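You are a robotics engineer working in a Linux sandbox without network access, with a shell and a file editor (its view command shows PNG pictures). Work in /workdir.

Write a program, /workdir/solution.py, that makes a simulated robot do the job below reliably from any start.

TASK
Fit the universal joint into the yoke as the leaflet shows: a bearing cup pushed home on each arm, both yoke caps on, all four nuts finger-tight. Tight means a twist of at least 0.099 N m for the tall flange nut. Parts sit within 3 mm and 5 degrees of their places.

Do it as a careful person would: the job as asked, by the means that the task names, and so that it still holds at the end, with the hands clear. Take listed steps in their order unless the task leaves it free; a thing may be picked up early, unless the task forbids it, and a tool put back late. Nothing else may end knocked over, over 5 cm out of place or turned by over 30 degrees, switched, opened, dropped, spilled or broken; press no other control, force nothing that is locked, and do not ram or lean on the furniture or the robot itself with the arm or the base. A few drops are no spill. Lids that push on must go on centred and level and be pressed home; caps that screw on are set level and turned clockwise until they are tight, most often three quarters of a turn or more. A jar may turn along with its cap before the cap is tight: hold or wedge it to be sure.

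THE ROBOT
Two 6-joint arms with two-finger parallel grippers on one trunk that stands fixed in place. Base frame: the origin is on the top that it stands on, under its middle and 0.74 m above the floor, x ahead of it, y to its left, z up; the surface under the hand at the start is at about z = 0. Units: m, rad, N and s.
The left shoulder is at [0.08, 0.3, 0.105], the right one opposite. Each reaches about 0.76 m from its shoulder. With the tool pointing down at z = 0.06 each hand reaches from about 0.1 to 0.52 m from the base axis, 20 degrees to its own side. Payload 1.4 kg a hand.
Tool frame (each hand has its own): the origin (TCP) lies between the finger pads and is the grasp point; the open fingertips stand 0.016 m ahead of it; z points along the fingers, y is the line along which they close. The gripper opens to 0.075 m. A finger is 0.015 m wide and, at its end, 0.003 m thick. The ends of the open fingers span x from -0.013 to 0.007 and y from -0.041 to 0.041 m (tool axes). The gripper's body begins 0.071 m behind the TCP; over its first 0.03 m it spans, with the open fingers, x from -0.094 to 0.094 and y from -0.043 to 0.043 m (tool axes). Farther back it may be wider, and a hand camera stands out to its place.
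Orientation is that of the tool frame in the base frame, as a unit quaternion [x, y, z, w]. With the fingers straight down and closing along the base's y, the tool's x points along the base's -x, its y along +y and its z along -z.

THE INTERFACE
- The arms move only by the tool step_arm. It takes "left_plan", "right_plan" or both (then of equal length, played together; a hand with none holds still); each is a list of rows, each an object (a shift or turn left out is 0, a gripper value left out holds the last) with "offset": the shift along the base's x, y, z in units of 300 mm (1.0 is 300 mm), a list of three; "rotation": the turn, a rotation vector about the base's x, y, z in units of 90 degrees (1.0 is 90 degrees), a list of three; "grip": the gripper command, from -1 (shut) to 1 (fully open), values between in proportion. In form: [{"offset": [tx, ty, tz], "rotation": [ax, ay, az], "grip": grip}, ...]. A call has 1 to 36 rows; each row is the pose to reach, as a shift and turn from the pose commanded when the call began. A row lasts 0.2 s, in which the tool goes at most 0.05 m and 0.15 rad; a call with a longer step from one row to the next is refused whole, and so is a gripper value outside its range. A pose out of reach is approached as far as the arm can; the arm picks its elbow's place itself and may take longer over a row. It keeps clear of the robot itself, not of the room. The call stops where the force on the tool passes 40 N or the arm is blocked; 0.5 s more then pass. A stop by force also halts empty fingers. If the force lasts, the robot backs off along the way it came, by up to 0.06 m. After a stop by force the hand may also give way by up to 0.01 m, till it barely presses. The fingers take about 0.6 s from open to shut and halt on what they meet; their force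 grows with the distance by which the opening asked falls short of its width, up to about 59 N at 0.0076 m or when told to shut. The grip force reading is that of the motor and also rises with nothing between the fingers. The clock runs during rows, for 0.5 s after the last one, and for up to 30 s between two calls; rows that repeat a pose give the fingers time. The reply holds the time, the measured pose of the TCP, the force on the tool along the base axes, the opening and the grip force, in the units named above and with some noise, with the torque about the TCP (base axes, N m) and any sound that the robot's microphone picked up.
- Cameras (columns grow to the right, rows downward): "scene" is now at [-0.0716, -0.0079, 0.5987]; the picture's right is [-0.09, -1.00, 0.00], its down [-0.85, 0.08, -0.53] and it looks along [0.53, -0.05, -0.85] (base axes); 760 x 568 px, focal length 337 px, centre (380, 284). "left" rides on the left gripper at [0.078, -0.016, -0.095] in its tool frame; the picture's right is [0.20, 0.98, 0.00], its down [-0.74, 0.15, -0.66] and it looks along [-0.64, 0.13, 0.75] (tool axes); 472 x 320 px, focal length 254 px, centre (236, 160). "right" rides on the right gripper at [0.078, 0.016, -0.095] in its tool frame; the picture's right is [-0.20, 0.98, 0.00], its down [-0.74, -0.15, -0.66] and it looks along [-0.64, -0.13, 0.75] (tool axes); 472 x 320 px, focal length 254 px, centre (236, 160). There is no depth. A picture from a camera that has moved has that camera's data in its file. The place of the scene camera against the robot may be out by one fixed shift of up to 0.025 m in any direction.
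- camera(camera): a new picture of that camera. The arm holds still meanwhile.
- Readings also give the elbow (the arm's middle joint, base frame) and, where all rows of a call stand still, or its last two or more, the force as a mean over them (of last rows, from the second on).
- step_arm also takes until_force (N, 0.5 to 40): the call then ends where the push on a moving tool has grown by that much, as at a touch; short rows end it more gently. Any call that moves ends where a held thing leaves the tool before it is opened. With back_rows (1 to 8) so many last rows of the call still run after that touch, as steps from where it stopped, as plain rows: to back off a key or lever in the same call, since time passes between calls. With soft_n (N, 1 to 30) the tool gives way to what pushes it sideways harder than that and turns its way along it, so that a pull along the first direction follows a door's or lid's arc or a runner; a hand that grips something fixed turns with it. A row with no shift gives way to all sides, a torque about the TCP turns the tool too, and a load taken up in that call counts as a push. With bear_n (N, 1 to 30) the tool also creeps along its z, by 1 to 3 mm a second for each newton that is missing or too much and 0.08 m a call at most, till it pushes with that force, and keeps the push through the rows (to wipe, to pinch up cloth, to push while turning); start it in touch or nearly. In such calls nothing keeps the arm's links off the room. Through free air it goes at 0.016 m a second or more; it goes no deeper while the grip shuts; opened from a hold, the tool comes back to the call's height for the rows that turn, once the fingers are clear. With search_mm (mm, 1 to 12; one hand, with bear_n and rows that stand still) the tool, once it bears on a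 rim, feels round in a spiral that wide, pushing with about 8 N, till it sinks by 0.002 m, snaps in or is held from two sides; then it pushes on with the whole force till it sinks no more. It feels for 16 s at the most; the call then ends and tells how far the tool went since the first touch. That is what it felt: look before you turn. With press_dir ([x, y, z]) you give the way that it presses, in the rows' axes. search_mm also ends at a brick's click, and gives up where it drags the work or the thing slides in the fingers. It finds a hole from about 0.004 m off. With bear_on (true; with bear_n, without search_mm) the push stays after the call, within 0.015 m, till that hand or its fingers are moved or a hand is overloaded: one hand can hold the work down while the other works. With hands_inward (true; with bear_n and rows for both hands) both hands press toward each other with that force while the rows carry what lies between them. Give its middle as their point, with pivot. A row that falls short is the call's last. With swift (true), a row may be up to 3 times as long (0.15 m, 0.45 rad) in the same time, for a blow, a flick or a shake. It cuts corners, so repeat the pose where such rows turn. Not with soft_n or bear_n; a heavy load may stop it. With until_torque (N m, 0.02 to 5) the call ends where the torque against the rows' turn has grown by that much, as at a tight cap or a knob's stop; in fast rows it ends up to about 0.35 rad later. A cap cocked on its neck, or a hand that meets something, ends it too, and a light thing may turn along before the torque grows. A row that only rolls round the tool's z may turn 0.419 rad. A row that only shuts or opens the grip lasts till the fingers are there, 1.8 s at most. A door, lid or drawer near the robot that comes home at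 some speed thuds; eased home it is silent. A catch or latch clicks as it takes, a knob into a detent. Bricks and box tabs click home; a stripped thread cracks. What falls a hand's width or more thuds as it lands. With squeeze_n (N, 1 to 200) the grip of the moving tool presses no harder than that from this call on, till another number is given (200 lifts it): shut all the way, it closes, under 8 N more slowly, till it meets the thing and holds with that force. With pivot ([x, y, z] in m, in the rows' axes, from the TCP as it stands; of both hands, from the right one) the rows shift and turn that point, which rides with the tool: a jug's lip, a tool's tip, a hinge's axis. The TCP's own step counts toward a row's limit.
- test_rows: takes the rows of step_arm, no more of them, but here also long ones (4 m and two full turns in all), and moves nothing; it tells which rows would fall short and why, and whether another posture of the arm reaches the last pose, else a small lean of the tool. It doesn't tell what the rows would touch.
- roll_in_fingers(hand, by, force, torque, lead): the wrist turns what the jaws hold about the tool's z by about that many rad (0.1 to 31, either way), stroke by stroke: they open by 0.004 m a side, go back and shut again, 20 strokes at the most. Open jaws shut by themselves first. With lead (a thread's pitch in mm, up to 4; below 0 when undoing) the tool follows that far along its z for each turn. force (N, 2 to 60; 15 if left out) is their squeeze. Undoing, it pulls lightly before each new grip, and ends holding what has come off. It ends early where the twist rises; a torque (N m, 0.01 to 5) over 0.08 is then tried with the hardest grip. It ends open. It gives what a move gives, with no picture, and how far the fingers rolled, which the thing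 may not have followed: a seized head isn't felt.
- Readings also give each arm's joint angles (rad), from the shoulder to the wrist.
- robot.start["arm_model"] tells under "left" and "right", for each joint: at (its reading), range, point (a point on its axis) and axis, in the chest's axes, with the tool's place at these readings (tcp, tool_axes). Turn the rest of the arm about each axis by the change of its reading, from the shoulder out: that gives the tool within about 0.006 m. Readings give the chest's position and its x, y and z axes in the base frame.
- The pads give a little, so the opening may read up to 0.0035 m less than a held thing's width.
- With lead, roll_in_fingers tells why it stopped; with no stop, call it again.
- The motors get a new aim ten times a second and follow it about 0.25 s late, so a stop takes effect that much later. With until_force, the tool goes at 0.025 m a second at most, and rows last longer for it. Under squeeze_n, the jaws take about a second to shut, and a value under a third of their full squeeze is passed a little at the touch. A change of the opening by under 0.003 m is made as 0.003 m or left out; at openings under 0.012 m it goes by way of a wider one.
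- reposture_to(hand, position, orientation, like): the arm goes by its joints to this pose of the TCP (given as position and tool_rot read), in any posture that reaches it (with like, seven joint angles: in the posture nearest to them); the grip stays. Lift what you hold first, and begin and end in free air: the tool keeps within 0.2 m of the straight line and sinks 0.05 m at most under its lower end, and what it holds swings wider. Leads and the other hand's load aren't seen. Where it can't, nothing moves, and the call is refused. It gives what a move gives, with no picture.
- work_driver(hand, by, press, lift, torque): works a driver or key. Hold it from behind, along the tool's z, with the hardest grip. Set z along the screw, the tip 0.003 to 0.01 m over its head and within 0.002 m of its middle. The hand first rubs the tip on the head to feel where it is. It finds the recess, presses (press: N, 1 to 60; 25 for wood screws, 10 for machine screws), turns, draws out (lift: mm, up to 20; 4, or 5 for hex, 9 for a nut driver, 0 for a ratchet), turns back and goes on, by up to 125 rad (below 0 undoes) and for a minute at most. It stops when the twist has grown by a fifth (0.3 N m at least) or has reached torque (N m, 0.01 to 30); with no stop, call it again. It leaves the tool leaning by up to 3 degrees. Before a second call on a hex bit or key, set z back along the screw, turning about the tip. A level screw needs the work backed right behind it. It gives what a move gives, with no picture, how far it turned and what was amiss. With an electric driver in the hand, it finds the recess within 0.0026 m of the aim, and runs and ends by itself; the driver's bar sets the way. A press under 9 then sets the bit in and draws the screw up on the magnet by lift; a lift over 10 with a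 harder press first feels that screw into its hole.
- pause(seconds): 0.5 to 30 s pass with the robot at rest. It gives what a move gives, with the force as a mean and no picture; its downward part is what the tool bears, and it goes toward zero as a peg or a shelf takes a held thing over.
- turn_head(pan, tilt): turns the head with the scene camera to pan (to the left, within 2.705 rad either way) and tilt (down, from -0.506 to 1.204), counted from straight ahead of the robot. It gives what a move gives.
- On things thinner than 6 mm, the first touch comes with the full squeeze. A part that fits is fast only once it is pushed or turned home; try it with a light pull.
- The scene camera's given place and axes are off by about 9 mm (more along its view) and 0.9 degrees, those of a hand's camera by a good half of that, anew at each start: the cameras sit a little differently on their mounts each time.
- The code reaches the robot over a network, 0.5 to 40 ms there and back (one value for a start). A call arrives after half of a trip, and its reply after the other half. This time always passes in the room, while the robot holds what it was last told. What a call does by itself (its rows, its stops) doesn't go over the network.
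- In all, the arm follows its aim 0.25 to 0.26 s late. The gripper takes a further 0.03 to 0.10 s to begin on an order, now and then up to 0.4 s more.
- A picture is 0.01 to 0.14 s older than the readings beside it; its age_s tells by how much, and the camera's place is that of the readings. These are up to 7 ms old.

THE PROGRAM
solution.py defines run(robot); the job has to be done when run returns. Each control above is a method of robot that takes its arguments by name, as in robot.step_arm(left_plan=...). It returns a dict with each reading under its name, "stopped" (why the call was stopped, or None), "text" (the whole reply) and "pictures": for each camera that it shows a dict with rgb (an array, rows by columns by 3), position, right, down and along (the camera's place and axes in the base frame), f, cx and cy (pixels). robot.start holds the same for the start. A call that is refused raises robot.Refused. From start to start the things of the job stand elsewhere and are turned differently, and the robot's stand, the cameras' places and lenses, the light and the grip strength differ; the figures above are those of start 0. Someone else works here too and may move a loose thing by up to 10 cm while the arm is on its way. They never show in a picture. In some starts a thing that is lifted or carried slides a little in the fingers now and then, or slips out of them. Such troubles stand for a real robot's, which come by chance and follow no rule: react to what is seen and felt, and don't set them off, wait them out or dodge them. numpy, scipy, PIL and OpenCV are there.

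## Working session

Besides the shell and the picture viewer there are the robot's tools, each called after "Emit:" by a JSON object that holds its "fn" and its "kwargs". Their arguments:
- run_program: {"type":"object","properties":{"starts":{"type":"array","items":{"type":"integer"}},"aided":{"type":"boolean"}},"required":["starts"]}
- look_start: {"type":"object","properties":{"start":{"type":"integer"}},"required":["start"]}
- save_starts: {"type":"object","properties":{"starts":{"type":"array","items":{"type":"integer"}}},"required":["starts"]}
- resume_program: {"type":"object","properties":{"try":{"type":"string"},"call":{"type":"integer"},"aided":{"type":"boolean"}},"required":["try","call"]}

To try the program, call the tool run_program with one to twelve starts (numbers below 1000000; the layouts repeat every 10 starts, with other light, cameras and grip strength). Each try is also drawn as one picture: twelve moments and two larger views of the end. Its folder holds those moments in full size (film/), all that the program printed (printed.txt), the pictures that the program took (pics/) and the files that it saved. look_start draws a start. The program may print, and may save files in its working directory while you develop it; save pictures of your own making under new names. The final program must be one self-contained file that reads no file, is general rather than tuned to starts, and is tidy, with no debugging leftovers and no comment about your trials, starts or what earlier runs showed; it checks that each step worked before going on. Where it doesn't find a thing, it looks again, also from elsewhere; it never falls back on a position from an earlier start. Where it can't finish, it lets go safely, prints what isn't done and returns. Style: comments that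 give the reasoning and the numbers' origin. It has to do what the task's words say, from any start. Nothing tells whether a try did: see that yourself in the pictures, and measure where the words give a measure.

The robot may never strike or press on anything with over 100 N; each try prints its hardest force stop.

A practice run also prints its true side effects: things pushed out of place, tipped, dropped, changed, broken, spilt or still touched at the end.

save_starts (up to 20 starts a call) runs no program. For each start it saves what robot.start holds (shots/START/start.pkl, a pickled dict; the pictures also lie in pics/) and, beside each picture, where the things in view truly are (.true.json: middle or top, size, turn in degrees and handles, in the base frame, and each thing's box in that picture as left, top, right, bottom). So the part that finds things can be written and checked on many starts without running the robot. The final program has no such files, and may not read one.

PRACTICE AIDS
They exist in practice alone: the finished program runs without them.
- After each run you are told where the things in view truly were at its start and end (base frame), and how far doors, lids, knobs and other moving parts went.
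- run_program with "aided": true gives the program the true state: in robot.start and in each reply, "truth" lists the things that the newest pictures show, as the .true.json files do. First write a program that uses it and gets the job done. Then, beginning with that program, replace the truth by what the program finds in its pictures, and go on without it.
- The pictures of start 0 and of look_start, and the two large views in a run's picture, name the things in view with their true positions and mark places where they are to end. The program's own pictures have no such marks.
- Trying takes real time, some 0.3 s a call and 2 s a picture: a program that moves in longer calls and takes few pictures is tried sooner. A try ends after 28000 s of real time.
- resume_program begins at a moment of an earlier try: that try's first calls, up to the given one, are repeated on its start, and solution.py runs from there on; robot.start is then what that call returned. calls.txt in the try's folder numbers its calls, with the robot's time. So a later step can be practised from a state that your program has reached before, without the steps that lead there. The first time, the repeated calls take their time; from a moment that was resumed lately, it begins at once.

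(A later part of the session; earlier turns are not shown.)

```bash
cd /workdir && cat src/arm.py src/plan.py
```

```text
# ---------------------------------------------------------------- arms

MOVING = [0, 1, 3, 4, 5, 6]     # the third of the seven joints listed is a dummy
UPRIGHT = np.array([0, 0, 0, 0, math.pi / 2, 0])    # the joints' readings with the arm straight up
LIMIT_BERTH = 0.05              # rad kept from a joint's end: the arm's aim lies about that far off
SPRINGS = np.array([350, 350, 350, 11, 13, 8.0])    # N m a joint gives per rad that it lags
OPENING = 0.075


class Trouble(Exception):
    """A step did not go as planned."""


def chained(points, axes, angles):
    """How each link of a chain moves when its joints turn by these angles."""
    cross, angles = np.cross(np.eye(3), axes[:, None]), np.asarray(angles)[..., None, None]
    turns = np.eye(3) + np.sin(angles) * cross + (1 - np.cos(angles)) * (cross @ cross)
    moves = np.zeros(turns.shape[:-2] + (4, 4))
    moves[..., :3, :3], moves[..., 3, 3] = turns, 1
    moves[..., :3, 3] = points - (turns @ points[..., None])[..., 0]
    for k in range(1, len(axes)):
        moves[..., k, :, :] = moves[..., k - 1, :, :] @ moves[..., k, :, :]
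    return moves


class Chain:
    """An arm's geometry, from the robot's own description. All methods take many postures at once.

    Angles count from the upright arm. That lies in one plane, and its last two axes meet in the wrist.
    """

    AXES = np.array([EZ, EY, EY, EY, EX, EZ])

    def __init__(self, model, chest):
        points, axes = np.array(model["point"])[MOVING] + chest, unit(np.array(model["axis"])[MOVING])
        moves = chained(points, axes, UPRIGHT - np.array(model["at"])[MOVING])
        self.signs = np.sign(((moves[:, :3, :3] @ axes[..., None])[..., 0] * self.AXES).sum(1))
        self.limits = np.sort(self.angles(np.array(model["range"]).T), axis=0)
        self.limits[0, 2] = 0.35        # at 0.24 rad the arm is straight, and small moves take the elbow far
        self.base = points[0] * [1, 1, 0]
        self.points = (np.array([carry(*pair) for pair in zip(moves, points)]) - self.base) * [1, 0, 1]
        self.points[4:] = self.points[5, 0], 0, self.points[4, 2]
        self.tip = pose((carry(moves[5], np.add(model["tcp"], chest)) - self.base) * [1, 0, 1])

    def angles(self, readings):
        return (np.asarray(readings)[..., MOVING] - UPRIGHT) * self.signs

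    def hinges(self, joints):
        """A point of each joint's axis, the axes, and the tool's pose."""
        moves = chained(self.points, self.AXES, joints)
        moves[..., :3, 3] += self.base
        turns = moves[..., :3, :3]
        return ((turns @ self.points[..., None])[..., 0] + moves[..., :3, 3], (turns @ self.AXES[..., None])[..., 0],
                moves[..., 5, :, :] @ self.tip)

    def tool(self, joints):
        return self.hinges(joints)[2]

    def planar(self):
        """Shoulder, upper arm, forearm and wrist link as complex numbers z + ix: a pitch multiplies them."""
        flat = self.points[1:5, 2] + 1j * self.points[1:5, 0]
        return flat[0], np.diff(flat)

    def levers(self, joints):
        """The moment of a unit weight at the wrist about each joint."""
        outward = (self.planar()[1] * np.exp(1j * np.cumsum(joints[..., 1:4], axis=-1))).imag
        levers = np.zeros(joints.shape)
        levers[..., 1:4] = np.cumsum(outward[..., ::-1], axis=-1)[..., ::-1]
        return levers

    def solve(self, places):
        """Joints for these tool poses, with the elbow up; NaN where the arm is too short."""
        places = np.asarray(places)
        axes = places[..., :3, :3]
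        wrist = places[..., :3, 3] + axes @ (self.points[5] - self.tip[:3, 3]) - self.base
        bearing = np.arctan2(wrist[..., 1], wrist[..., 0])
        cos, sin = np.cos(bearing), np.sin(bearing)
        normal = cos[..., None] * axes[..., 1, :] - sin[..., None] * axes[..., 0, :]    # the plane's, in tool axes
        pitch = np.arctan2(cos * axes[..., 0, 2] + sin * axes[..., 1, 2], axes[..., 2, 2])
        root, (upper, fore, last) = self.planar()
        span = wrist[..., 2] + 1j * np.hypot(wrist[..., 0], wrist[..., 1]) - root - last * np.exp(1j * pitch)
        with np.errstate(invalid="ignore"):
            elbow = np.arccos((abs(span) ** 2 - abs(upper) ** 2 - abs(fore) ** 2) / (2 * abs(upper * fore)))
            elbow -= np.angle(fore / upper)
            shoulder = np.angle(span / (upper + fore * np.exp(1j * elbow)))
            return np.stack([bearing, shoulder, elbow, wrap(pitch - shoulder - elbow),
                             -np.arcsin(normal[..., 2]), np.arctan2(normal[..., 0], normal[..., 1])], -1)


class Link:
    """The robot, and its newest readings."""

    def __init__(self, robot):
        self.robot, self.now = robot, dict(robot.start)

    def do(self, control, **arguments):
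        try:
            reply = getattr(self.robot, control)(**arguments)
        except self.robot.Refused as refusal:
            raise Trouble(f"{control} was refused: {refusal}") from None
        self.now.update(reply)
        return reply


class Hand:
    """One arm with its gripper and camera. Poses in and out are true ones, not the motors' readings."""

    def __init__(self, link, side):
        self.link, self.side = link, side
        self.chain = Chain(link.now["arm_model"][side], np.array(link.now["chest position"]))
        self.told_base = self.chain.base
        self.errors = np.zeros(12)      # each joint's offset, and its sag for each metre of lever
        self.play = np.zeros(6)         # what the last sighting showed beyond that, in the joints
        self.calibrated = False
        self.bench_tint = None
        self.grip, self.aim = 1.0, self.motors
        self.home = self.motors         # where it stands at the start it is clear of everything
        picture = Picture(link.now["pictures"][side])
        self.told_mount = inverse(self.read) @ picture.told
        self.mount, self.mount_share = self.told_mount, 0.6
        self.find_fingers(picture)

    def reading(self, name):
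        return self.link.now[f"{self.side}_{name}"]

    @property
    def width(self):
        return self.reading("grip_width")

    @property
    def read(self):
        return pose(self.reading("position") + self.chain.base - self.told_base,
                    Rotation.from_quat(self.reading("tool_rot")).as_matrix())

    @property
    def motors(self):
        """The tool's pose is read more finely than the joints, so the joints are reckoned from it."""
        rough, fine = self.chain.angles(self.reading("joint angles")), self.chain.solve(self.read)
        return fine if np.abs(fine - rough).max() < 0.05 else rough

    def bend(self, joints, errors=None):
        errors = self.errors if errors is None else errors
        return errors[:6] + errors[6:12] * self.chain.levers(joints)

    def from_motors(self, motors):
        return motors + self.bend(motors) + self.play

    def to_motors(self, joints):
        return joints - self.play - self.bend(joints - self.errors[:6])

    @property
    def joints(self):
        return self.from_motors(self.motors)

    @property
    def place(self):
        return self.chain.tool(self.joints)

    def margin(self, joints):
        """How far the motors stay from their limits; far below 0 where there is no posture."""
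        with np.errstate(invalid="ignore"):
            motors = self.to_motors(joints)
        room = np.minimum(motors - self.chain.limits[0], self.chain.limits[1] - motors).min(-1)
        return np.nan_to_num(room, nan=-9.0)

    # ---- seeing

    def fingers(self):
        return [(FINGERS[side], pose(side * self.width / 2 * EY)) for side in (1, -1)]

    def find_fingers(self, picture):
        """The fingers are in every picture: where they show tells how the camera truly sits."""
        picture = picture.seen_from(self.told_mount)
        starts = [pose(self.told_mount[:3, 2] * depth * MM) for depth in range(-12, 13, 4)]
        for _, start in picture.search(self.fingers(), starts, 26, level=False)[:4]:
            match = picture.fit(self.fingers(), start, np.eye(4), belief(4, 0.3), reaches=(6, 4, 3, 2, 2))
            if match.share > self.mount_share:
                self.mount, self.mount_share = inverse(match.place) @ self.told_mount, match.share

    def look(self, mend_mount=False):
        picture = Picture(self.link.do("camera", camera=self.side)["pictures"][self.side], self.bench_tint)
        if mend_mount:
            self.find_fingers(picture)
        self.bench_tint = picture.bench_tint
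        picture.motors, picture.tool = self.motors, self.place
        picture.camera = picture.tool @ self.mount
        picture.in_front = [(shape, inverse(self.mount) @ T) for shape, T in self.fingers()]
        return picture

    def calibrate(self, target, sightings, known=None):
        """Fit the joints' errors and the base's place to sightings of a known pose.

        Each sighting is (motors, that pose in the camera's frame). Gives how far each is then off.
        A hand that is known already tells where the trunk stands.
        """
        motors, seen = (np.array(column) for column in zip(*sightings))
        self.chain.base = self.told_base + (known.chain.base - known.told_base if known else 0)
        # Offsets of a few degrees, sag of about one, a camera known to a millimetre, and the
        # scene camera's error, which all places on the bench have in common.
        spreads = np.r_[np.full(12, 3 * DEG), np.full(3, 0.7 * MM), np.full(3, 0.3 * DEG), np.full(2, 0.003 if known else 0.015)]

        def misses(scaled):
            x = scaled * spreads
            places = self.chain.tool(motors + self.bend(motors, x)) @ nudged(self.mount, x[12:18]) @ seen
            shifts = places[:, :3, 3] + np.r_[x[18:], 0] - target[:3, 3]
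            turns = turn_vector(places[:, :3, :3] @ target[:3, :3].T)
            return np.r_[shifts.ravel() / (0.6 * MM), turns.ravel() / (0.3 * DEG), scaled]

        fitted = least_squares(misses, np.zeros(20), loss="soft_l1", f_scale=2)
        x = fitted.x * spreads
        self.errors, self.play, self.chain.base = x[:12], np.zeros(6), self.chain.base + np.r_[x[18:], 0]
        return np.linalg.norm(fitted.fun[:3 * len(motors)].reshape(-1, 3), axis=1) * 0.6 * MM

    def correct(self, picture, true, seen):
        """A fixed thing at its true pose showed as if at another: the hand is off by the difference."""
        shift = true @ inverse(seen)
        picture.tool, picture.camera = shift @ picture.tool, shift @ picture.camera
        joints = self.chain.solve(picture.tool)
        if np.isfinite(joints).all():
            self.play = joints - picture.motors - self.bend(picture.motors)

    # ---- its own room

    def body(self, width):
        """The gripper, the wrist and the camera as balls in the tool's frame: x, y, z, radius."""
        camera, stalk = self.mount[:3, 3] - 0.009 * self.mount[:3, 2], np.array([-0.014, 0, -0.125])
        groups = [(grid((-82, -44, -4), (-31, 0, 31), [-70]) * MM, 14),
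                  (grid((-62, -30, -2), np.array([-1, 1]) * (width / 2 / MM + 14), [-60]) * MM, 13),
                  (grid([-44], [0], (-100, -135, -170, -205)) * MM, 36),
                  (np.linspace(stalk, camera, 4)[1:3], 11), ([camera], 20)]
        return np.vstack([np.c_[points, np.full(len(points), radius * MM)] for points, radius in groups])

    def balls(self, joints, width=OPENING):
        """For each posture the centres of the hand's balls, then 4 of the forearm, then 4 of the upper arm; and radii."""
        points, _, tools = self.chain.hinges(np.reshape(joints, (-1, 6)))
        body = self.body(width)
        links = [points[:, k] + share * (points[:, k + 1] - points[:, k]) for k in (2, 1) for share in (0.4, 0.6, 0.8, 1)]
        return np.concatenate([carry_each(tools, body[:, :3]), np.stack(links, 1)], 1), np.r_[body[:, 3], np.full(8, 0.045)]

    # ---- moving

    def aimed(self, pressing=True):
        return self.from_motors(self.aim) if pressing else self.joints

    def run(self, path, width=None, pressing=False, **options):
        """Send rows through these postures; gives why the move ended early, or None.

        Rows count from the arm's own aim, which lies a little off where it stands. In free air that
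        lag is kept, so each move takes out the miss of the one before. While pressing it must not
        add up, so then the rows count from the posture that was last aimed at.
        """
        if width is not None:
            self.grip = float(np.clip(2 * width / OPENING - 1, -1, 1))
        stations = [self.aim if pressing else self.motors]
        for motors in self.to_motors(np.array(path)):       # a row may go 0.05 m and 0.15 rad at most
            step = gap(*self.chain.tool([stations[-1], motors]))
            turning = max(size(step[3:]), abs(motors[5] - stations[-1][5]))
            count = 1 + int(max(size(step[:3]) / 0.044, turning / (0.4 if options.get("swift") else 0.14)))
            stations += list(np.linspace(stations[-1], motors, count + 1)[1:])
        for first in range(0, len(stations) - 1, 36):
            here, *places = self.chain.tool(stations[first:first + 37])
            rows = [{"offset": (step[:3] / 0.3).tolist(), "rotation": (step[3:] / (math.pi / 2)).tolist(),
                     "grip": self.grip} for step in (gap(here, there).round(7) for there in places)]
            reply = self.link.do("step_arm", **{self.side + "_plan": rows}, **options)
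            ending = reply["stopped"] or ("out of reach" if "out of reach" in reply["text"] else None)
            if ending:
                self.aim = self.motors
                return ending
        self.aim = stations[-1]
        return None

    def glide(self, *places, pace=0.012, rest=2, pressing=False, **options):
        """Go on straight lines through the poses, so far in a row, and rest for some rows."""
        poses, last = [], self.chain.tool(self.aimed(pressing))
        for place in places:
            step = gap(last, place)
            count = max(1, math.ceil(size(step[:3]) / pace), math.ceil(size(step[3:]) / 0.135))
            poses += [nudged(last, step * (k + 1) / count) for k in range(count)]
            last = place
        path = self.chain.solve(poses)
        if self.margin(path).min() < -0.02:
            raise Trouble("a straight move is out of reach")
        return self.run(list(path) + [path[-1]] * rest, pressing=pressing, **options)

    def open_to(self, width, **options):
        return self.run([self.aimed()] * 2, width, pressing=True, **options)

    def press(self, place, force):
        """Press with the fingertips: aim beyond the pose by what each joint's spring needs for its share."""
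        joints = self.chain.solve(place)
        points, axes, _ = self.chain.hinges(joints)
        aim = joints + np.cross(axes, carry(place, FINGER_SKIN[0] * EZ) - points) @ force / SPRINGS
        return self.run(list(np.linspace(self.aimed(), aim, 6)[1:]) + [aim] * 2, pressing=True)
< truncated lines 296-305 >
...       self.failures = []      # (hand, tool pose) where something went wrong

    def columns(self):
        """The robot's own standing parts, as (foot, radius, top): the arms' feet, and the mast that leans back."""
        middle = self.hands[0].chain.base - self.hands[0].told_base
        return ([(hand.chain.base, 0.055, 0.15) for hand in self.hands]
                + [(middle, 0.062, 0.05), (middle - 0.015 * EX, 0.045, 0.15), (middle - 0.1 * EX, 0.08, 0.7)])

    def outline(self):
        """Balls that cover the robot in a picture, with a berth for what is not known of its pose."""
        balls = [(foot + z * EZ, radius + 0.025) for foot, radius, _ in self.columns() for z in (0, 0.05, 0.1)]
        for hand in self.hands:
            (centres,), radii = hand.balls(hand.joints)
            balls += zip(centres, radii + 0.04)
            balls += [(hand.chain.base + side * 0.07 * EY, 0.075) for side in (1, -1)]
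        return balls

    def clearance(self, hand, joints, width, load=None, without=None):
        """For each posture: the least distance of the arm, its fingers and a load (shape, pose in the hand)."""
        centres, radii = hand.balls(joints, width)
        skin = finger_points(width)
        if load:
            skin = np.vstack([skin, carry(load[1], load[0].corners[::1 + len(load[0].corners) // 60])])
        points = np.concatenate([carry_each(hand.chain.tool(np.reshape(joints, (-1, 6))), skin), centres], 1)
        room = self.bench.distance(points.reshape(-1, 3), without).reshape(points.shape[:2])
        for foot, radius, top in self.columns():
            count = -4 if foot is hand.chain.base else None     # the upper arm starts in its own foot
            offsets = points[:, :count] - foot
            distance = column_distance(np.hypot(offsets[..., 0], offsets[..., 1]) - radius, offsets[..., 2] - top)
            room[:, :count] = np.minimum(room[:, :count], distance)
        room[:, len(skin):] -= radii
        other = self.hands[hand is self.hands[0]]
        (theirs,), their_radii = other.balls(other.from_motors(other.home))
        upper_arm = np.linalg.norm(centres[:, :-8, None] - centres[:, None, -4:], axis=-1) - radii[:-8, None] - 0.035
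        other_arm = np.linalg.norm(centres[:, :, None] - theirs, axis=-1) - radii[:, None] - their_radii - 0.05
        return np.min([room.min(1), upper_arm.min((1, 2)), other_arm.min((1, 2))], axis=0)

    def risk(self, hand, tools, widths, without=None, thorough=True):
        """What speaks against each tool pose: 1 for a berth of 1.2 mm; infinite where it can't be taken."""
        joints = hand.chain.solve(tools)
        margin, widths = hand.margin(joints), np.broadcast_to(widths, np.shape(tools)[:-2])
        risk = np.where(margin > LIMIT_BERTH, 0.05 / np.maximum(margin, LIMIT_BERTH), np.inf)
        for width in np.unique(widths) if thorough else ():
            some = np.isfinite(risk) & (widths == width)
            if some.any():
                chunks = np.array_split(joints[some], 1 + some.sum() // 500)
                clear = np.concatenate([self.clearance(hand, chunk, width, without=without) for chunk in chunks])
                risk[some] += np.where(clear > 0.4 * MM, 1.2 * MM / np.maximum(clear, 0.4 * MM), np.inf)
        for failed, place in self.failures if thorough else ():
            apart = np.linalg.norm((np.asarray(tools) - place)[..., :3, :] * [0.06, 0.06, 0.06, 1], axis=(-1, -2))
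            risk += 1.5 * (failed is hand) * np.exp(-(apart / 0.04) ** 2)
        return risk

    def route(self, hand, goal, width, load, berth):
        """Postures close together, and their clearances, from where the hand is to the goal; or None.

        The shortest way through random postures near the straight one. A leg is only checked once a
        way uses it. Near the two ends it need not be clearer than they are.
        """
        start, chance = hand.joints, np.random.default_rng(len(self.failures))
        ends = hand.chain.tool(np.array([start, goal]))[:, :3, 3]
        ends_clear = self.clearance(hand, [start, goal], width, load)

        def spare(joints):
            clear = self.clearance(hand, joints, width, load)
            away = np.linalg.norm(hand.chain.tool(joints)[:, None, :3, 3] - ends, axis=-1)
            return clear, clear - np.minimum(berth, (ends_clear - MM + 0.12 * away).min(1))

        shares = np.clip(chance.uniform(-0.5, 1.5, (400, 1)), 0, 1)
        noise = chance.normal(size=(400, 6)) * [0.15, 0.35, 0.35, 0.3, 0.1, 0.15] * chance.uniform(0.1, 1.3, (400, 1))
        raised = hand.chain.solve([pose(z * EZ) @ hand.chain.tool(end) for end in (start, goal) for z in (0.02, 0.05, 0.09)])
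        nodes = np.vstack([raised, start + shares * (goal - start) + noise])
        nodes = nodes[hand.margin(nodes) > LIMIT_BERTH]
        nodes = np.vstack([start, goal, nodes[spare(nodes)[1] > 0][:120]])
        marks = np.c_[nodes * [0.2, 0.15, 0.12, 0.08, 0.08, 0.05], hand.chain.tool(nodes)[:, :3, 3]]
        lengths = np.linalg.norm(marks[:, None] - marks, axis=-1)
        costs, legs = lengths * (1 + 0.5 * lengths) + 0.08, {}
        for _ in range(400):
            total, before = dijkstra(costs, indices=1, return_predecessors=True)
            if not np.isfinite(total[0]):
                break
            a, way = 0, []
            while a != 1:
                b = before[a]
                if (a, b) not in legs:
                    joints = np.linspace(nodes[a], nodes[b], 2 + int(lengths[a, b] / 0.008))[1:]
                    clear, room = spare(joints)
                    if room.min() < 0:
                        costs[a, b] = costs[b, a] = 0       # no leg
                        break
                    legs[a, b] = joints, clear
                way.append(legs[a, b])
                a = b
            else:
                return tuple(np.concatenate(column) for column in zip(*way))
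        return None

    def travel(self, hand, goal, width=None, load=None):
        """Go to a posture round all that is in the way, slowly where it is near; the fingers go to the width."""
        berth = 0.016 if hand.calibrated else 0.04
        widest = max(width or 0, hand.width)
        way = self.route(hand, goal, widest, load, berth) or self.route(hand, goal, widest, load, berth / 2)
        if way is None:
            raise Trouble("there is no clear way")
        joints, clear = way
        places, rows, last = hand.chain.tool(joints), [], hand.place
        for k in range(len(joints) - 1):
            step, pace = gap(last, places[k + 1]), np.clip(clear[max(k - 3, 0):k + 5].min(), 0.012, 0.042)
            if size(step[:3]) > pace or size(step[3:]) > 0.138:
                rows.append(joints[k])
                last = places[k]
        ending = hand.run(rows + [goal, goal], width)
        if ending:
            raise Trouble(ending)

    def views(self, hand, point, distances=(0.17, 0.21, 0.26)):
        """Tool poses whose camera has the point in the clear part of its picture, over the fingers; and costs.

        Near and steep views are best: in a flat one, things hide each other and seem to lie farther off.
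        """
        ray = hand.mount[:3, :3] @ unit([0, -math.tan(16 * DEG), 1])
        options = grid(np.arange(0, 360, 20) * DEG, np.arange(-15, 46, 15) * DEG, np.arange(-40, 41, 20) * DEG, distances)
        axes = np.array([hanging(yaw, pitch) @ turn(lean * EX) for yaw, pitch, lean, _ in options])
        tools = np.array([pose(point - R @ (hand.mount[:3, 3] + ray * d), R) for R, d in zip(axes, options[:, 3])])
        costs = self.risk(hand, tools, OPENING, thorough=False) + 8 * (options[:, 3] - distances[0]) + 4 * (1 + (axes @ ray)[:, 2]) ** 2
        index = np.flatnonzero(np.isfinite(costs))
        if len(index):
            spare = self.clearance(hand, hand.chain.solve(tools[index]), OPENING) - (0.008 if hand.calibrated else 0.03)
            costs[index] += np.where(spare > 0, 0.006 / np.maximum(spare, 1e-4), np.inf)
        return tools[np.isfinite(costs)], costs[np.isfinite(costs)]


# ---------------------------------------------------------------- choosing grasps

HOVER = pose(0.035 * EZ)        # from this far up a part is approached, and so far it is lifted
STOP_COST = 2.5                 # of putting a part down to take it anew
SPARE, SLACK = 0.014, 0.006     # how much wider than a part the fingers open to take it, and to let it go


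class Goal:
    """A place in the yoke. The part comes in against the way out, which is given in the seat's frame.

    Distances along it (mm): at lead the part is still free, within catch it is guided, and at one
    of the shorts the hand may let go.
    """

    def __init__(self, name, kind, seat, way_out, lead, catch, shorts):
        self.name, self.kind, self.seat, self.way_out = name, kind, seat, np.array(way_out, float)
        self.lead, self.catch, self.shorts = lead * MM, catch * MM, np.array(shorts) * MM
        self.thing, self.pushes, self.done = None, 0, False     # the part in this place, once there is one


class Choice:
    """A hand, its pose in the part's frame, and where the part is then: a pose, or a distance short of the seat."""

    def __init__(self, cost, hand=None, grasp=None, width=None, place=None, short=None):
        self.cost, self.hand, self.grasp, self.width, self.place, self.short = cost, hand, grasp, width, place, short


def cheapest(choices):
    return min(choices, key=lambda choice: choice.cost, default=Choice(np.inf))


class Planner:
    """The least risky way of a part to its seat: straight, or by stops on the bench where it is taken anew.

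    Stops hand a part over to the other arm, turn it round, or turn it over.
    """

    def __init__(self, room, goal, seat):
        self.room, self.goal, self.kind, self.seat = room, goal, goal.kind, seat
        self.direct = {hand: self.seat_risks(hand, self.kind.grasps).min((0, 2)) for hand in room.hands}
        self.stops, self.ahead = None, self.direct      # for each hand and grasp, the cost still to come

    def risks(self, hand, grasps, place, moves, spare, **options):
        """Risks by move (a level one, of the part at this place), by grasp and by the part's symmetry."""
        holds = place @ self.kind.symmetries @ grasps.poses[:, None]
        lowest = np.min(holds[..., 2, :] @ np.c_[finger_points(0), np.ones(2 * len(FINGER_SKIN))].T, axis=-1)
        slant = np.abs(holds[..., 2, 1])
        some = (holds[..., 2, 2] < -0.45) & (slant < 0.55) & (lowest > MM + slant * grasps.widths[:, None] / 2)
        widths = np.minimum(grasps.widths + spare, OPENING)[np.nonzero(some)[0]]
        table = np.full((len(moves),) + some.shape, np.inf, np.float32)
        table[:, some] = self.room.risk(hand, np.array(moves)[:, None] @ holds[some], widths, **options)
        return table + 2.5 * slant.astype(np.float32) + grasps.costs[:, None].astype(np.float32) / 2

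    def seat_risks(self, hand, grasps):
        goal, out = self.goal, self.seat[:3, :3] @ self.goal.way_out
        risks = self.risks(hand, grasps, self.seat, [pose(out * d) for d in (*goal.shorts, goal.lead)], SLACK)
        on_the_way = np.maximum.accumulate(risks[::-1])[:0:-1]
        return on_the_way + 0.04 * goal.shorts[:, None, None] / MM + 0.4 * (not hand.calibrated)

    def bench_risks(self, hand, grasps, place, without=None):
        return self.risks(hand, grasps, place, [np.eye(4), HOVER], SPARE, without=without).max(0)

    def pick(self, thing):
        """The grasp to begin with."""
        def best(hand):
            costs = risks[hand] + self.ahead[hand][:, None] + 0.4 * (not hand.calibrated)
            g, s = np.unravel_index(costs.argmin(), costs.shape)
            return Choice(costs[g, s], hand, self.kind.symmetries[s] @ grasps.poses[g], grasps.widths[g])

        grasps = self.kind.grasps
        risks = {hand: self.bench_risks(hand, grasps, thing.place, thing) for hand in self.room.hands}
        if cheapest(map(best, self.room.hands)).cost > STOP_COST + 2:
            self.consider_stops()
        return cheapest(map(best, self.room.hands))

    def consider_stops(self):
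        """Clear spots near the yoke, with each rest and yaw; then the cost to come, over up to three stops."""
        if self.stops is not None:
            return
        bench, grasps = self.room.bench, self.kind.grasps
        spots = bench.cells[::12, ::12][(distance_from(bench.labels != GREEN) > self.kind.shape.reach + 0.022)[::12, ::12]]
        spots = spots[np.argsort(np.linalg.norm(spots - bench.yoke[:3, 3], axis=1))][:36] * [1, 1, 0]
        self.stops = [(rest, np.array([lying_at(spot, yaw) for spot in spots for yaw in np.arange(0, period, 30 * DEG)]))
                      for rest, period in self.kind.rests if len(spots)]
        if not self.stops:
            return
        tables = {hand: [self.stop_risks(hand, grasps.tilted(tilt)) + 4 * abs(tilt) for tilt in self.kind.tilts]
                  for hand in self.room.hands}
        for _ in range(3):
            self.onward = np.min([(tables[hand][0] + self.ahead[hand]).min(1) for hand in tables], axis=0) + STOP_COST
            self.ahead = {hand: np.minimum(self.direct[hand], (np.min(tables[hand], 0) + self.onward[:, None]).min(0))
                          for hand in tables}

    def stop_risks(self, hand, grasps):
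        """By stop and grasp, for reach alone."""
        return np.concatenate([self.risks(hand, grasps, rest, moves, SPARE, thorough=False).min(2) + 0.3
                               for rest, moves in self.stops])

    def put(self, hand, grasp, width):
        """Where to bring a part that is held: to its seat, or to a stop."""
        held = Grasps([(grasp, round(width, 3), 0.0)])
        risks = self.seat_risks(hand, held)[:, 0]
        short, s = np.unravel_index(risks.argmin(), risks.shape)
        best = Choice(risks[short, s], hand, place=self.kind.symmetries[s], short=self.goal.shorts[short])
        if best.cost > STOP_COST + 1.5:
            self.consider_stops()
        if not self.stops:
            return best
        places = np.concatenate([moves @ rest for rest, moves in self.stops])
        hopes = np.array([self.stop_risks(hand, held.tilted(tilt))[:, 0] + 4 * abs(tilt) + self.onward for tilt in self.kind.tilts])
        for tried, index in enumerate(np.argsort(hopes, axis=None)[:150]):     # now with all that stands near
            t, k = np.unravel_index(index, hopes.shape)
            if hopes[t, k] > best.cost - 0.5 - 0.05 * tried:
                break
            tilt = spin(self.kind.tilts[t] * grasp[:3, 1])
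            risks = self.bench_risks(hand, held.tilted(self.kind.tilts[t]), places[k])[0] + 4 * abs(self.kind.tilts[t]) + STOP_COST
            if risks.min() < best.cost:
                cost = risks.min() + self.pick(Thing(self.kind, places[k])).cost
                best = cheapest([best, Choice(cost, hand, place=places[k] @ self.kind.symmetries[risks.argmin()] @ tilt)])
        return best
```

```bash
cd /workdir && cat src/bench.py src/scout.py
```

```text
# ---------------------------------------------------------------- the bench

CELL = 0.004
MAP_CORNER, MAP_CELLS = np.array([-0.5, -1.0]), (350, 500)      # all that the arms can reach
UNSEEN, GREEN, WOOD, PLATE, DARK, LIGHT = range(6)              # the last two: something lies there
AXIS = pose(AXIS_HEIGHT * MM * EZ)


def opened(mask, pixels):
    """The mask without what is narrower than so many pixels."""
    return cv2.morphologyEx(mask.astype(np.uint8), cv2.MORPH_OPEN, np.ones((pixels, pixels), np.uint8)) > 0


def grown(mask, pixels):
    return cv2.dilate(mask.astype(np.uint8), np.ones((2 * pixels + 1,) * 2, np.uint8)) > 0


def distance_from(mask):
    """Each cell's distance from the marked ones, below 0 among them."""
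    outside, inside = (cv2.distanceTransform(m.astype(np.uint8), cv2.DIST_L2, 5) for m in (~mask, mask))
    return np.clip(outside - inside, -500, 500) * CELL


def nearest_value(values, known):
    """For each cell, the value of the nearest known one."""
    return values[tuple(ndimage.distance_transform_edt(~known, return_distances=False, return_indices=True))]


def column_distance(beside, above):
    return np.hypot(np.maximum(beside, 0), np.maximum(above, 0)) + np.minimum(np.maximum(beside, above), 0)


def settled(place, before):
    """A part that has slid and turned on the bench to about this place has kept its height and its tilt."""
    step = gap(before, place)
    return nudged(before, step * [1, 1, 0, 0, 0, 1])


class Thing:
    def __init__(self, kind, place):
        self.kind, self.place = kind, place


class Bench:
    """What stands and lies round the robot, as the pictures have shown it.

    All places count from the yoke as the scene camera first showed it; each hand is tied to that.
    """

    def __init__(self, yoke):
        self.yoke, self.leaflet = yoke, []
        self.fitted, self.loose = [], []        # things in the yoke, and those that were seen from close by
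        self.cells = np.dstack([*(np.indices(MAP_CELLS) * CELL + MAP_CORNER[:, None, None]),
                                np.full(MAP_CELLS, BOARD_TOP * MM)])
        self.labels = np.full(MAP_CELLS, UNSEEN, np.uint8)
        self.top, self.walls = np.ones(MAP_CELLS, bool), np.zeros(MAP_CELLS, bool)
        self.layers = []

    def index(self, points):
        return tuple(np.clip(((points[..., :2] - MAP_CORNER) / CELL + 0.5).astype(int), 0, np.array(MAP_CELLS) - 1).T)

    def near(self, point, radius):
        return np.linalg.norm(self.cells[..., :2] - point[:2], axis=-1) < radius

    def assembly(self, without=None):
        return [(YOKE, self.yoke)] + [(thing.kind.shape, thing.place) for thing in self.fitted if thing is not without]

    def sample(self, picture, image):
        """An image's value at each cell; 0 where the cell is out of view or seen too flatly."""
        offsets = self.cells - picture.camera[:3, 3]
        values = cv2.remap(image.astype(np.uint8), picture.project(self.cells).astype(np.float32), None, cv2.INTER_NEAREST)
        return values * (np.linalg.norm(offsets, axis=-1) < -2.6 * offsets[..., 2]) * (offsets @ picture.camera[:3, 2] > 0.02)

    # ---- tall things

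    def gather(self, pictures, test, hidden, robot):
        """For each cell: 1 where a test of its pixel holds, -1 where it does not, 0 where no picture shows it."""
        found = np.zeros(MAP_CELLS, np.uint8)
        for picture in pictures:
            values = self.sample(picture, (1 + test(picture)) * ~picture.cover(hidden, 0.012, robot))
            found = np.where(found > 0, found, values)
        return np.array([0, -1, 1], np.float32)[found]

    def find_leaflet(self, pictures, robot):
        """Its foot is a straight edge, 420 mm long, that faces the yoke and has bench past both ends."""
        bare = self.gather(pictures, lambda picture: picture.map("ground") > -0.2, self.assembly(), robot)
        around, best = self.cells[..., :2] - self.yoke[:2, 3], 0.5
        away, window = np.linalg.norm(around, axis=-1), np.dstack(np.indices((131, 131)) - 65) * CELL / MM
        for yaw in np.arange(-180, 0, 2) * DEG:
            u, v = np.moveaxis(window @ turn(yaw * EZ)[:2, :2], 2, 0)
            zones = [(abs(u) < 205) & (abs(v - 14) < 12), (abs(u) < 205) & (abs(v + 14) < 12),
                     (abs(abs(u) - 228) < 14) & (abs(v - 10) < 8)]
            kernel = sum(share * zone / zone.sum() for share, zone in zip((-0.4, 0.3, 0.3), zones))
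            scores = cv2.filter2D(bare, -1, kernel) * (away < 0.42) * (around @ turn(yaw * EZ)[:2, 1] > 0.7 * away)
            if scores.max() > best:
                best, foot = scores.max(), self.cells[np.unravel_index(scores.argmax(), MAP_CELLS)] * [1, 1, 0]
                self.leaflet = [(LEAFLET, lying_at(foot, yaw) @ pose(-LEAFLET.corners[:, 1].min() * EY))]

    def find_walls(self, pictures, robot):
        """Whatever else is wide and pale is taken to be tall. The floor is browner than the walls."""
        def is_pale(picture):
            tint = cv2.blur(picture.tint, (7, 7))
            return (np.abs(tint[..., 0] - 0.08) < 0.115) & (tint[..., 1] < -0.12) & (picture.light > 0.45)

        green = opened(self.gather(pictures, lambda picture: picture.like("green") > 0.5, self.leaflet, robot) > 0, 8)
        outline = cv2.convexHull(cv2.findNonZero(green.astype(np.uint8)))
        self.top = cv2.fillConvexPoly(np.zeros(MAP_CELLS, np.uint8), outline, 1) > 0
        pale = self.gather(pictures, is_pale, self.assembly() + self.leaflet, robot)
        beyond = nearest_value(pale, (pale != 0) & ~grown(self.top, 5)) > 0
        self.walls = opened(np.where(self.top, pale > 0, beyond), 16)
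        self.refresh()

    # ---- low things

    def chart(self, picture):
        """Enter what a picture shows: bare bench, and blobs small enough to be a part."""
        grounds = np.array([picture.like("green", 1.3), picture.like("wood"), picture.like("blue")])
        labels = (GREEN + grounds.argmax(0)).astype(np.uint8)
        # Bright metal mirrors the colour it lies on, but it stands out from the light around it.
        pixels_a_mm = picture.f * MM / picture.camera[2, 3]
        usual = cv2.medianBlur(np.clip(picture.light * 80, 0, 255).astype(np.uint8), 2 * int(20 * pixels_a_mm) + 1) / 80
        odd = (grounds.max(0) < 0.3) | (picture.light < 0.3) | (np.abs(picture.light - usual) > 0.3 * usual + 0.05)
        stroke = max(2, int(2.5 * pixels_a_mm))
        odd = ~opened(~opened(odd, 2), stroke)
        upper = Shape()
        upper.pieces = YOKE.pieces[1:]      # a part may lie on the plate
        hidden = picture.cover([(upper, self.yoke)] + self.assembly()[1:], 0.002) | picture.cover(self.leaflet, 0.006)
        known = picture.cover([(thing.kind.shape, thing.place) for thing in self.loose], 0.006)
        cut = picture.cover(picture.fingers(), 0.002)
        cut[:2], cut[-2:], cut[:, :2], cut[:, -2:] = True, True, True, True
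        count, blobs, boxes, middles = cv2.connectedComponentsWithStats(
            opened(odd & ~hidden & ~known & ~cut, stroke + 1).astype(np.uint8))
        depths = carry(inverse(picture.camera), picture.on_level(middles, 0.008))[:, 2]
        unsure = boxes[:, 2:4].max(1) * depths / picture.f > 0.11      # the spider is the widest part, 77 mm
        unsure[blobs[grown(cut, 2)]], unsure[0] = True, False
        labels[blobs > 0] = np.where(picture.light < 0.75, DARK, LIGHT)[blobs > 0]
        labels[hidden | known | cut | grown(unsure[blobs], stroke)] = UNSEEN
        seen = self.sample(picture, labels)
        self.labels = np.where(seen > 0, seen, self.labels)
        self.refresh()

    def clear_round(self, thing):
        """From now on the thing's own shape stands for it, and for its blob."""
        close = self.near(thing.place[:3, 3], thing.kind.shape.reach + 0.03)
        close[close] = thing.kind.shape.distance(carry(inverse(thing.place), self.cells[close])) < 0.02
        self.labels[close] = nearest_value(self.labels, np.isin(self.labels, (GREEN, WOOD, PLATE)))[close]
        self.refresh()

    def enter(self, thing):
        self.loose = [other for other in self.loose if size((other.place - thing.place)[:3, 3]) > 0.012] + [thing]
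        self.clear_round(thing)

    def forget(self, point, radius):
        """What lies there is no longer known; the board is taken to be where it was."""
        self.labels[self.near(point, radius) & (self.labels != WOOD)] = UNSEEN
        self.refresh()

    def hiding_places(self):
        """Points of the bench that no picture has shown, and that nothing is known to stand on."""
        points = self.cells[::4, ::4][(opened(self.labels == UNSEEN, 4) & self.top & ~self.walls)[::4, ::4]]
        for shape, place in self.assembly() + self.leaflet:
            points = points[shape.distance(carry(inverse(place), points + 0.004 * EZ)) > 0.006]
        return points

    def refresh(self):
        """Distances from the walls, from the board, and from where a part does or may lie (27 mm at most)."""
        low = opened(self.labels == UNSEEN, 3) | (self.labels >= DARK)
        self.layers = [(distance_from(self.walls) - 0.015, 9.0), (distance_from(low), 0.027),
                       (distance_from(opened(self.labels == WOOD, 4)), BOARD_TOP * MM)]

    def footing(self, picture, shape, place):
        """A part's pose moved along the line of sight to the height of what shows round its foot."""
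        ray, lowest = (place - picture.camera)[:3, 3], carry(place, shape.corners)[:, 2].min()
        moved = {top: pose(ray * (top * MM - lowest) / ray[2]) @ place for top in (0, BOARD_TOP, PLATE_TOP)}
        if (np.abs((inverse(self.yoke) @ moved[PLATE_TOP])[:2, 3]) < YOKE.pieces[0][0].max(0)[:2] + MM).all():
            return moved[PLATE_TOP]
        ring = circle([*moved[BOARD_TOP][:2, 3], BOARD_TOP * MM], EZ, shape.reach + MM, 48)
        x, y = picture.project(ring[picture.visible(ring, self.assembly() + [(shape, moved[BOARD_TOP])])]).astype(int).T
        return moved[BOARD_TOP if picture.like("wood")[y, x].sum() > picture.like("green")[y, x].sum() else 0]

    def glimpses(self, kind):
        """Each blob's middle, and how unlike that kind of part it is."""
        count, blobs = cv2.connectedComponents(grown((self.labels >= DARK) & self.top, 1).astype(np.uint8))
        for k in range(1, count):
            cells = (blobs == k) & (self.labels >= DARK)
            if cells.sum() >= 4:
                light = np.mean(self.labels[cells] == LIGHT)
                shade = light if kind is CAPS else max(0.0, 1 - 4 * light)
                yield self.cells[cells].mean(0), abs(math.log(cells.sum() * CELL ** 2 / kind.area)) + 1.5 * shade

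    def identify(self, picture, point):
        """The part that a close picture shows at about this point, or None."""
        others, pixel = self.assembly(), picture.project(point)
        radius = int(0.022 * picture.f / size(point - picture.camera[:3, 3]))
        best, best_merit = None, 1.0
        for kind in KINDS:
            pieces = single(kind.shape)
            for rest, period in kind.rests:
                foot = picture.on_level(pixel, rest[2, 3] + 0.004) - rest[2, 3] * EZ     # between bench and board
                places = [lying_at(foot, yaw) @ rest for yaw in np.arange(0, period, 15 * DEG)]
                for _, start in picture.search(pieces, places, radius, others, alone=True)[:2]:
                    start = self.footing(picture, kind.shape, start)
                    match = picture.fit(pieces, start, start, belief([5, 5, 1], [1.5, 1.5, 10]), others)
                    template = picture.template(pieces, match.place, others, alone=True)
                    merit = match.share + 2 * picture.slide(template, 1)[0] if match.count > 30 else 0
                    if merit > best_merit:
                        best, best_merit = Thing(kind, settled(match.place, start)), merit
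        return best

    # ---- room

    def distance(self, points, without=None):
        """How far each point is from the bench and from all on it. What is known less well counts as nearer."""
        room, cells = points[:, 2].copy(), self.index(points)
        for beside, top in self.layers:
            room = np.minimum(room, column_distance(beside[cells], points[:, 2] - top))
        solids = [(*solid, 0.0) for solid in self.assembly(without)] + [(*solid, 0.008) for solid in self.leaflet]
        for thing in self.loose:
            if thing is not without:
                solids.append((thing.kind.shape, thing.place, 0.002))
            if thing.kind is CUPS and thing.place[2, 3] > 0.019:
                solids.append((CRADLE, lying_at(thing.place[:3, 3], heading(thing.place[:3, 0])), 0.0))
        for shape, place, doubt in solids:
            near = np.flatnonzero(np.linalg.norm(points - place[:3, 3], axis=1) - shape.reach - doubt < np.minimum(room, 0.09))
            room[near] = np.minimum(room[near], shape.distance(carry(inverse(place), points[near])) - doubt)
        return room


def find_yoke(picture):
    """The best match of the yoke round any yellow blob (its rest for the spider), or None."""
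    _, _, boxes, middles = cv2.connectedComponentsWithStats((picture.like("yellow", 1.3) > 0.4).astype(np.uint8))
    found = []
    for middle in middles[1:][boxes[1:, 4] > 30]:
        point = picture.on_level(middle, (AXIS_HEIGHT - 12) * MM) * [1, 1, 0]
        if size(point) < 0.6:
            found += picture.search(single(YOKE), [lying_at(point, yaw * DEG) for yaw in range(-180, 0, 6)], 8)[:1]
    score, start = max(found, key=lambda entry: entry[0], default=(0, None))
    if score < 0.12:
        return None
    return picture.fit(single(YOKE), start, start, belief([20, 20, 15], [0.5, 0.5, 10]), reaches=(4, 3, 3, 2, 2)).place


def sight_yoke(picture, yoke, others, rough=False):
    """The yoke as a hand's picture shows it. Rough: the hand may be off by 6 degrees and 20 mm."""
    if not rough:
        return picture.fit(single(YOKE), yoke, yoke, belief(3, 1), others, reaches=(7, 5, 3, 2, 2))
    places = [pose(picture.camera[:3, 2] * depth * MM) @ yoke @ spin(angle * DEG * EZ)
              for depth in range(-20, 21, 10) for angle in (-6, 0, 6)]
    starts = [start for _, start in picture.search(single(YOKE), places, 70, others, level=False)[:3]] or [yoke]
    return max((picture.fit(single(YOKE), start, yoke, belief(20, 4), others, reaches=(10, 8, 6, 4, 3, 2, 2))
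                for start in starts), key=lambda match: match.share)


# ---------------------------------------------------------------- finding things

SEARCH_RADIUS = 0.55        # round the yoke; what lies farther off belongs to the next work place


class Scout:
    """Finds things: first from the head, then from close by with a hand's camera."""

    def __init__(self, robot):
        self.link = Link(robot)
        self.hands = [Hand(self.link, side) for side in ("right", "left")]
        self.busy = None            # the hand that is not parked
        self.errand = None          # that hand, and the pose it was last sent to
        self.held = None            # the part in it; its place is the part's pose in the tool's frame
        self.visits = []            # (point, camera's place) of the close pictures of this search
        self.head_error, self.bench, self.room = np.eye(4), None, None

    # ---- from the head

    def head_picture(self, pan):
        self.link.do("turn_head", pan=pan, tilt=1.1)
        return Picture(self.link.do("camera", camera="scene")["pictures"]["scene"])

    def survey(self):
        """Find the yoke, take it to stand level on the bench, and map what is round it."""
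        start = self.link.now["pictures"]
        pictures = [Picture(start["scene"]), self.head_picture(0.6), self.head_picture(-0.9)]
        for picture in pictures + [Picture(start[hand.side]) for hand in self.hands]:
            seen = find_yoke(picture)
            if seen is not None:
                break
        else:
            raise Trouble("the yoke is nowhere to be seen")
        yoke = lying_at(seen[:3, 3] * [1, 1, 0], heading(seen[:3, 0]))
        if picture in pictures:
            self.head_error = inverse(picture.told) @ yoke @ inverse(seen) @ picture.told
        self.bench = Bench(yoke)
        self.room = Room(self.hands, self.bench)
        pictures = [self.levelled(picture) for picture in pictures]
        self.bench.find_leaflet(pictures, self.room.outline())
        self.bench.find_walls(pictures, self.room.outline())
        for picture in pictures[::-1]:
            self.bench.chart(picture)

    def levelled(self, picture):
        """A head picture with its camera put where the yoke shows it to be."""
        yoke, picture.camera = self.bench.yoke, picture.told @ self.head_error
        match = picture.fit(single(YOKE), yoke, yoke, belief([8, 8, 3], [0.2, 0.2, 1]), self.bench.assembly()[1:],
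                            reaches=(8, 6, 4, 3, 2, 2))
        if match.share > 0.45:
            picture.camera = yoke @ inverse(match.place) @ picture.camera
        return picture

    def rescan(self, point):
        self.bench.chart(self.levelled(self.head_picture(float(np.clip(heading(point + 0.2 * EX), -1.2, 1.2)))))

    # ---- getting about

    def load(self):
        return self.held and (self.held.kind.shape, self.held.place)

    def carried(self, picture):
        return [(self.held.kind.shape, picture.tool @ self.held.place)] if self.held else []

    def park(self):
        if self.busy:
            self.room.travel(self.busy, self.busy.from_motors(self.busy.home), OPENING)
        self.busy = None

    def go(self, hand, tool, width=None):
        if hand is not self.busy:
            self.park()
        self.busy, self.errand, hand.play = hand, (hand, tool), np.zeros(6)
        joints = hand.chain.solve(tool)
        if hand.margin(joints) < 0:
            raise Trouble("the place is out of reach")
        self.room.travel(hand, joints, width, self.load())

    def views(self, hand, point, *distances, without=None):
        """Poses to look at a point from, their costs, and where the camera is in each."""
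        tools, costs = self.room.views(hand, point, *distances)
        eyes = (tools @ hand.mount)[:, :3, 3]
        for shape, place in self.bench.assembly(without) + self.bench.leaflet:
            costs += 3 * shape.hides(carry(inverse(place), point), carry(inverse(place), eyes), 0.002)
        way = np.abs(hand.chain.solve(tools) - hand.joints) @ [0.2, 0.1, 0.1, 0.1, 0.1, 0.15]
        return tools, costs + way + 0.5 * (hand is not self.busy) + 0.7 * (not hand.calibrated), eyes

    def calibrate(self, hand):
        """Sight the yoke from postures as unlike as may be, and fit the arm's errors to that."""
        yoke, tried, sightings, pictures = self.bench.yoke, [], [], []
        other = self.hands[hand is self.hands[0]]
        while len(sightings) < 6 and len(tried) < 12:
            tools, costs, _ = self.views(hand, carry(yoke, 0.04 * EZ), (0.22, 0.26, 0.3))
            if not len(tools):
                break
            joints = hand.chain.solve(tools)
            if tried:
                apart = np.linalg.norm((joints[:, None] - tried) * [2, 1, 1, 1, 1, 0.3], axis=-1)
                costs = 0.4 * costs - apart.min(1)
            tried.append(joints[costs.argmin()])
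            self.go(hand, tools[costs.argmin()], OPENING)
            picture = hand.look(mend_mount=len(tried) < 4)
            match = sight_yoke(picture, yoke, self.bench.assembly()[1:], rough=len(sightings) < 3)
            if match.share > 0.5:
                sightings.append((picture.motors, inverse(picture.camera) @ match.place))
                picture.camera = yoke @ inverse(sightings[-1][1])
                pictures.append(picture)
                misses = hand.calibrate(yoke, sightings, other if other.calibrated else None)
        if len(sightings) < 3 or np.median(misses) > 2 * MM:
            raise Trouble(f"the {hand.side} hand gets no clear sight of the yoke")
        hand.calibrated = True
        if not other.calibrated:
            other.chain.base = other.told_base + hand.chain.base - hand.told_base
        for picture in pictures:
            self.bench.chart(picture)

    def look(self, hand):
        """A hand's picture, tied to the yoke where enough of that shows from close by."""
        picture, yoke = hand.look(), self.bench.yoke
        if size(picture.camera[:3, 3] - yoke[:3, 3]) < 0.33:
            match = sight_yoke(picture, yoke, self.bench.assembly()[1:] + self.carried(picture))
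            if match.share > 0.4 and match.count > 100:
                hand.correct(picture, yoke, match.place)
        return picture

    def visit(self, point, without=None, across=None):
        """A close picture of a point from a side that is new, and across a direction; None if no hand gets there."""
        options = []
        for hand in self.hands:
            tools, costs, eyes = self.views(hand, point, without=without)
            for before, eye in self.visits:
                costs += 2 * (size(before - point) < 0.04) * np.exp(-((eyes - eye) ** 2).sum(1) / 0.1 ** 2)
            if across is not None:
                costs += 3 * (unit(eyes - point) @ across) ** 2
            options += [Choice(cost, hand, place=tool) for cost, tool in zip(costs, tools)]
        best = cheapest(options)
        if best.hand and not best.hand.calibrated:
            self.calibrate(best.hand)
            return self.visit(point, without, across)
        self.visits.append((point, (best.place @ best.hand.mount)[:3, 3] if best.hand else point))
        if best.hand is None:
            return None
        self.go(best.hand, best.place, OPENING)
        return self.look(best.hand)

    # ---- searching

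    def doubt(self, points):
        """What speaks against looking at each point: its distance from the yoke, and earlier looks."""
        away = np.linalg.norm(points[..., :2] - self.bench.yoke[:2, 3], axis=-1)
        before = sum(np.exp(-((points - point)[..., :2] ** 2).sum(-1) / 0.03 ** 2) for point, _ in self.visits)
        return np.where(away < SEARCH_RADIUS, 1.5 * away + 1.5 * before, np.inf)

    def find(self, kind, hint):
        """A loose part of this kind. The likeliest blobs come first, then a look from the head, then what was hidden."""
        bench, self.visits = self.bench, []
        for attempt in range(30):
            known = [thing for thing in bench.loose if thing.kind is kind]
            if known:
                return min(known, key=lambda thing: size(thing.place[:3, 3] - hint))
            if attempt % 4 == 2:
                self.rescan(hint)
            if attempt == 18:
                bench.forget(bench.yoke[:3, 3], SEARCH_RADIUS)
            glimpses = [(misfit + self.doubt(point), point) for point, misfit in bench.glimpses(kind)]
            cost, point = min(glimpses, key=lambda entry: entry[0], default=(np.inf, None))
            if cost > 1.9 + 0.1 * attempt:
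                hidden = bench.hiding_places()
                if not len(hidden):
                    continue
                point = hidden[np.argmin(self.doubt(hidden) + 3 * np.linalg.norm(hidden - hint, axis=1))]
            picture = self.visit(point)
            if picture is not None:
                self.take_in(picture, point)
        raise Trouble(f"no {kind.name} is to be found")

    def take_in(self, picture, point):
        """Chart a close picture and name the blob that is nearest to the point."""
        self.bench.chart(picture)
        blobs = [middle for middle, _ in self.bench.glimpses(NUTS) if size((middle - point)[:2]) < 0.04]
        thing = self.bench.identify(picture, min(blobs, key=lambda middle: size(middle - point), default=point))
        if thing:
            self.bench.enter(thing)
```

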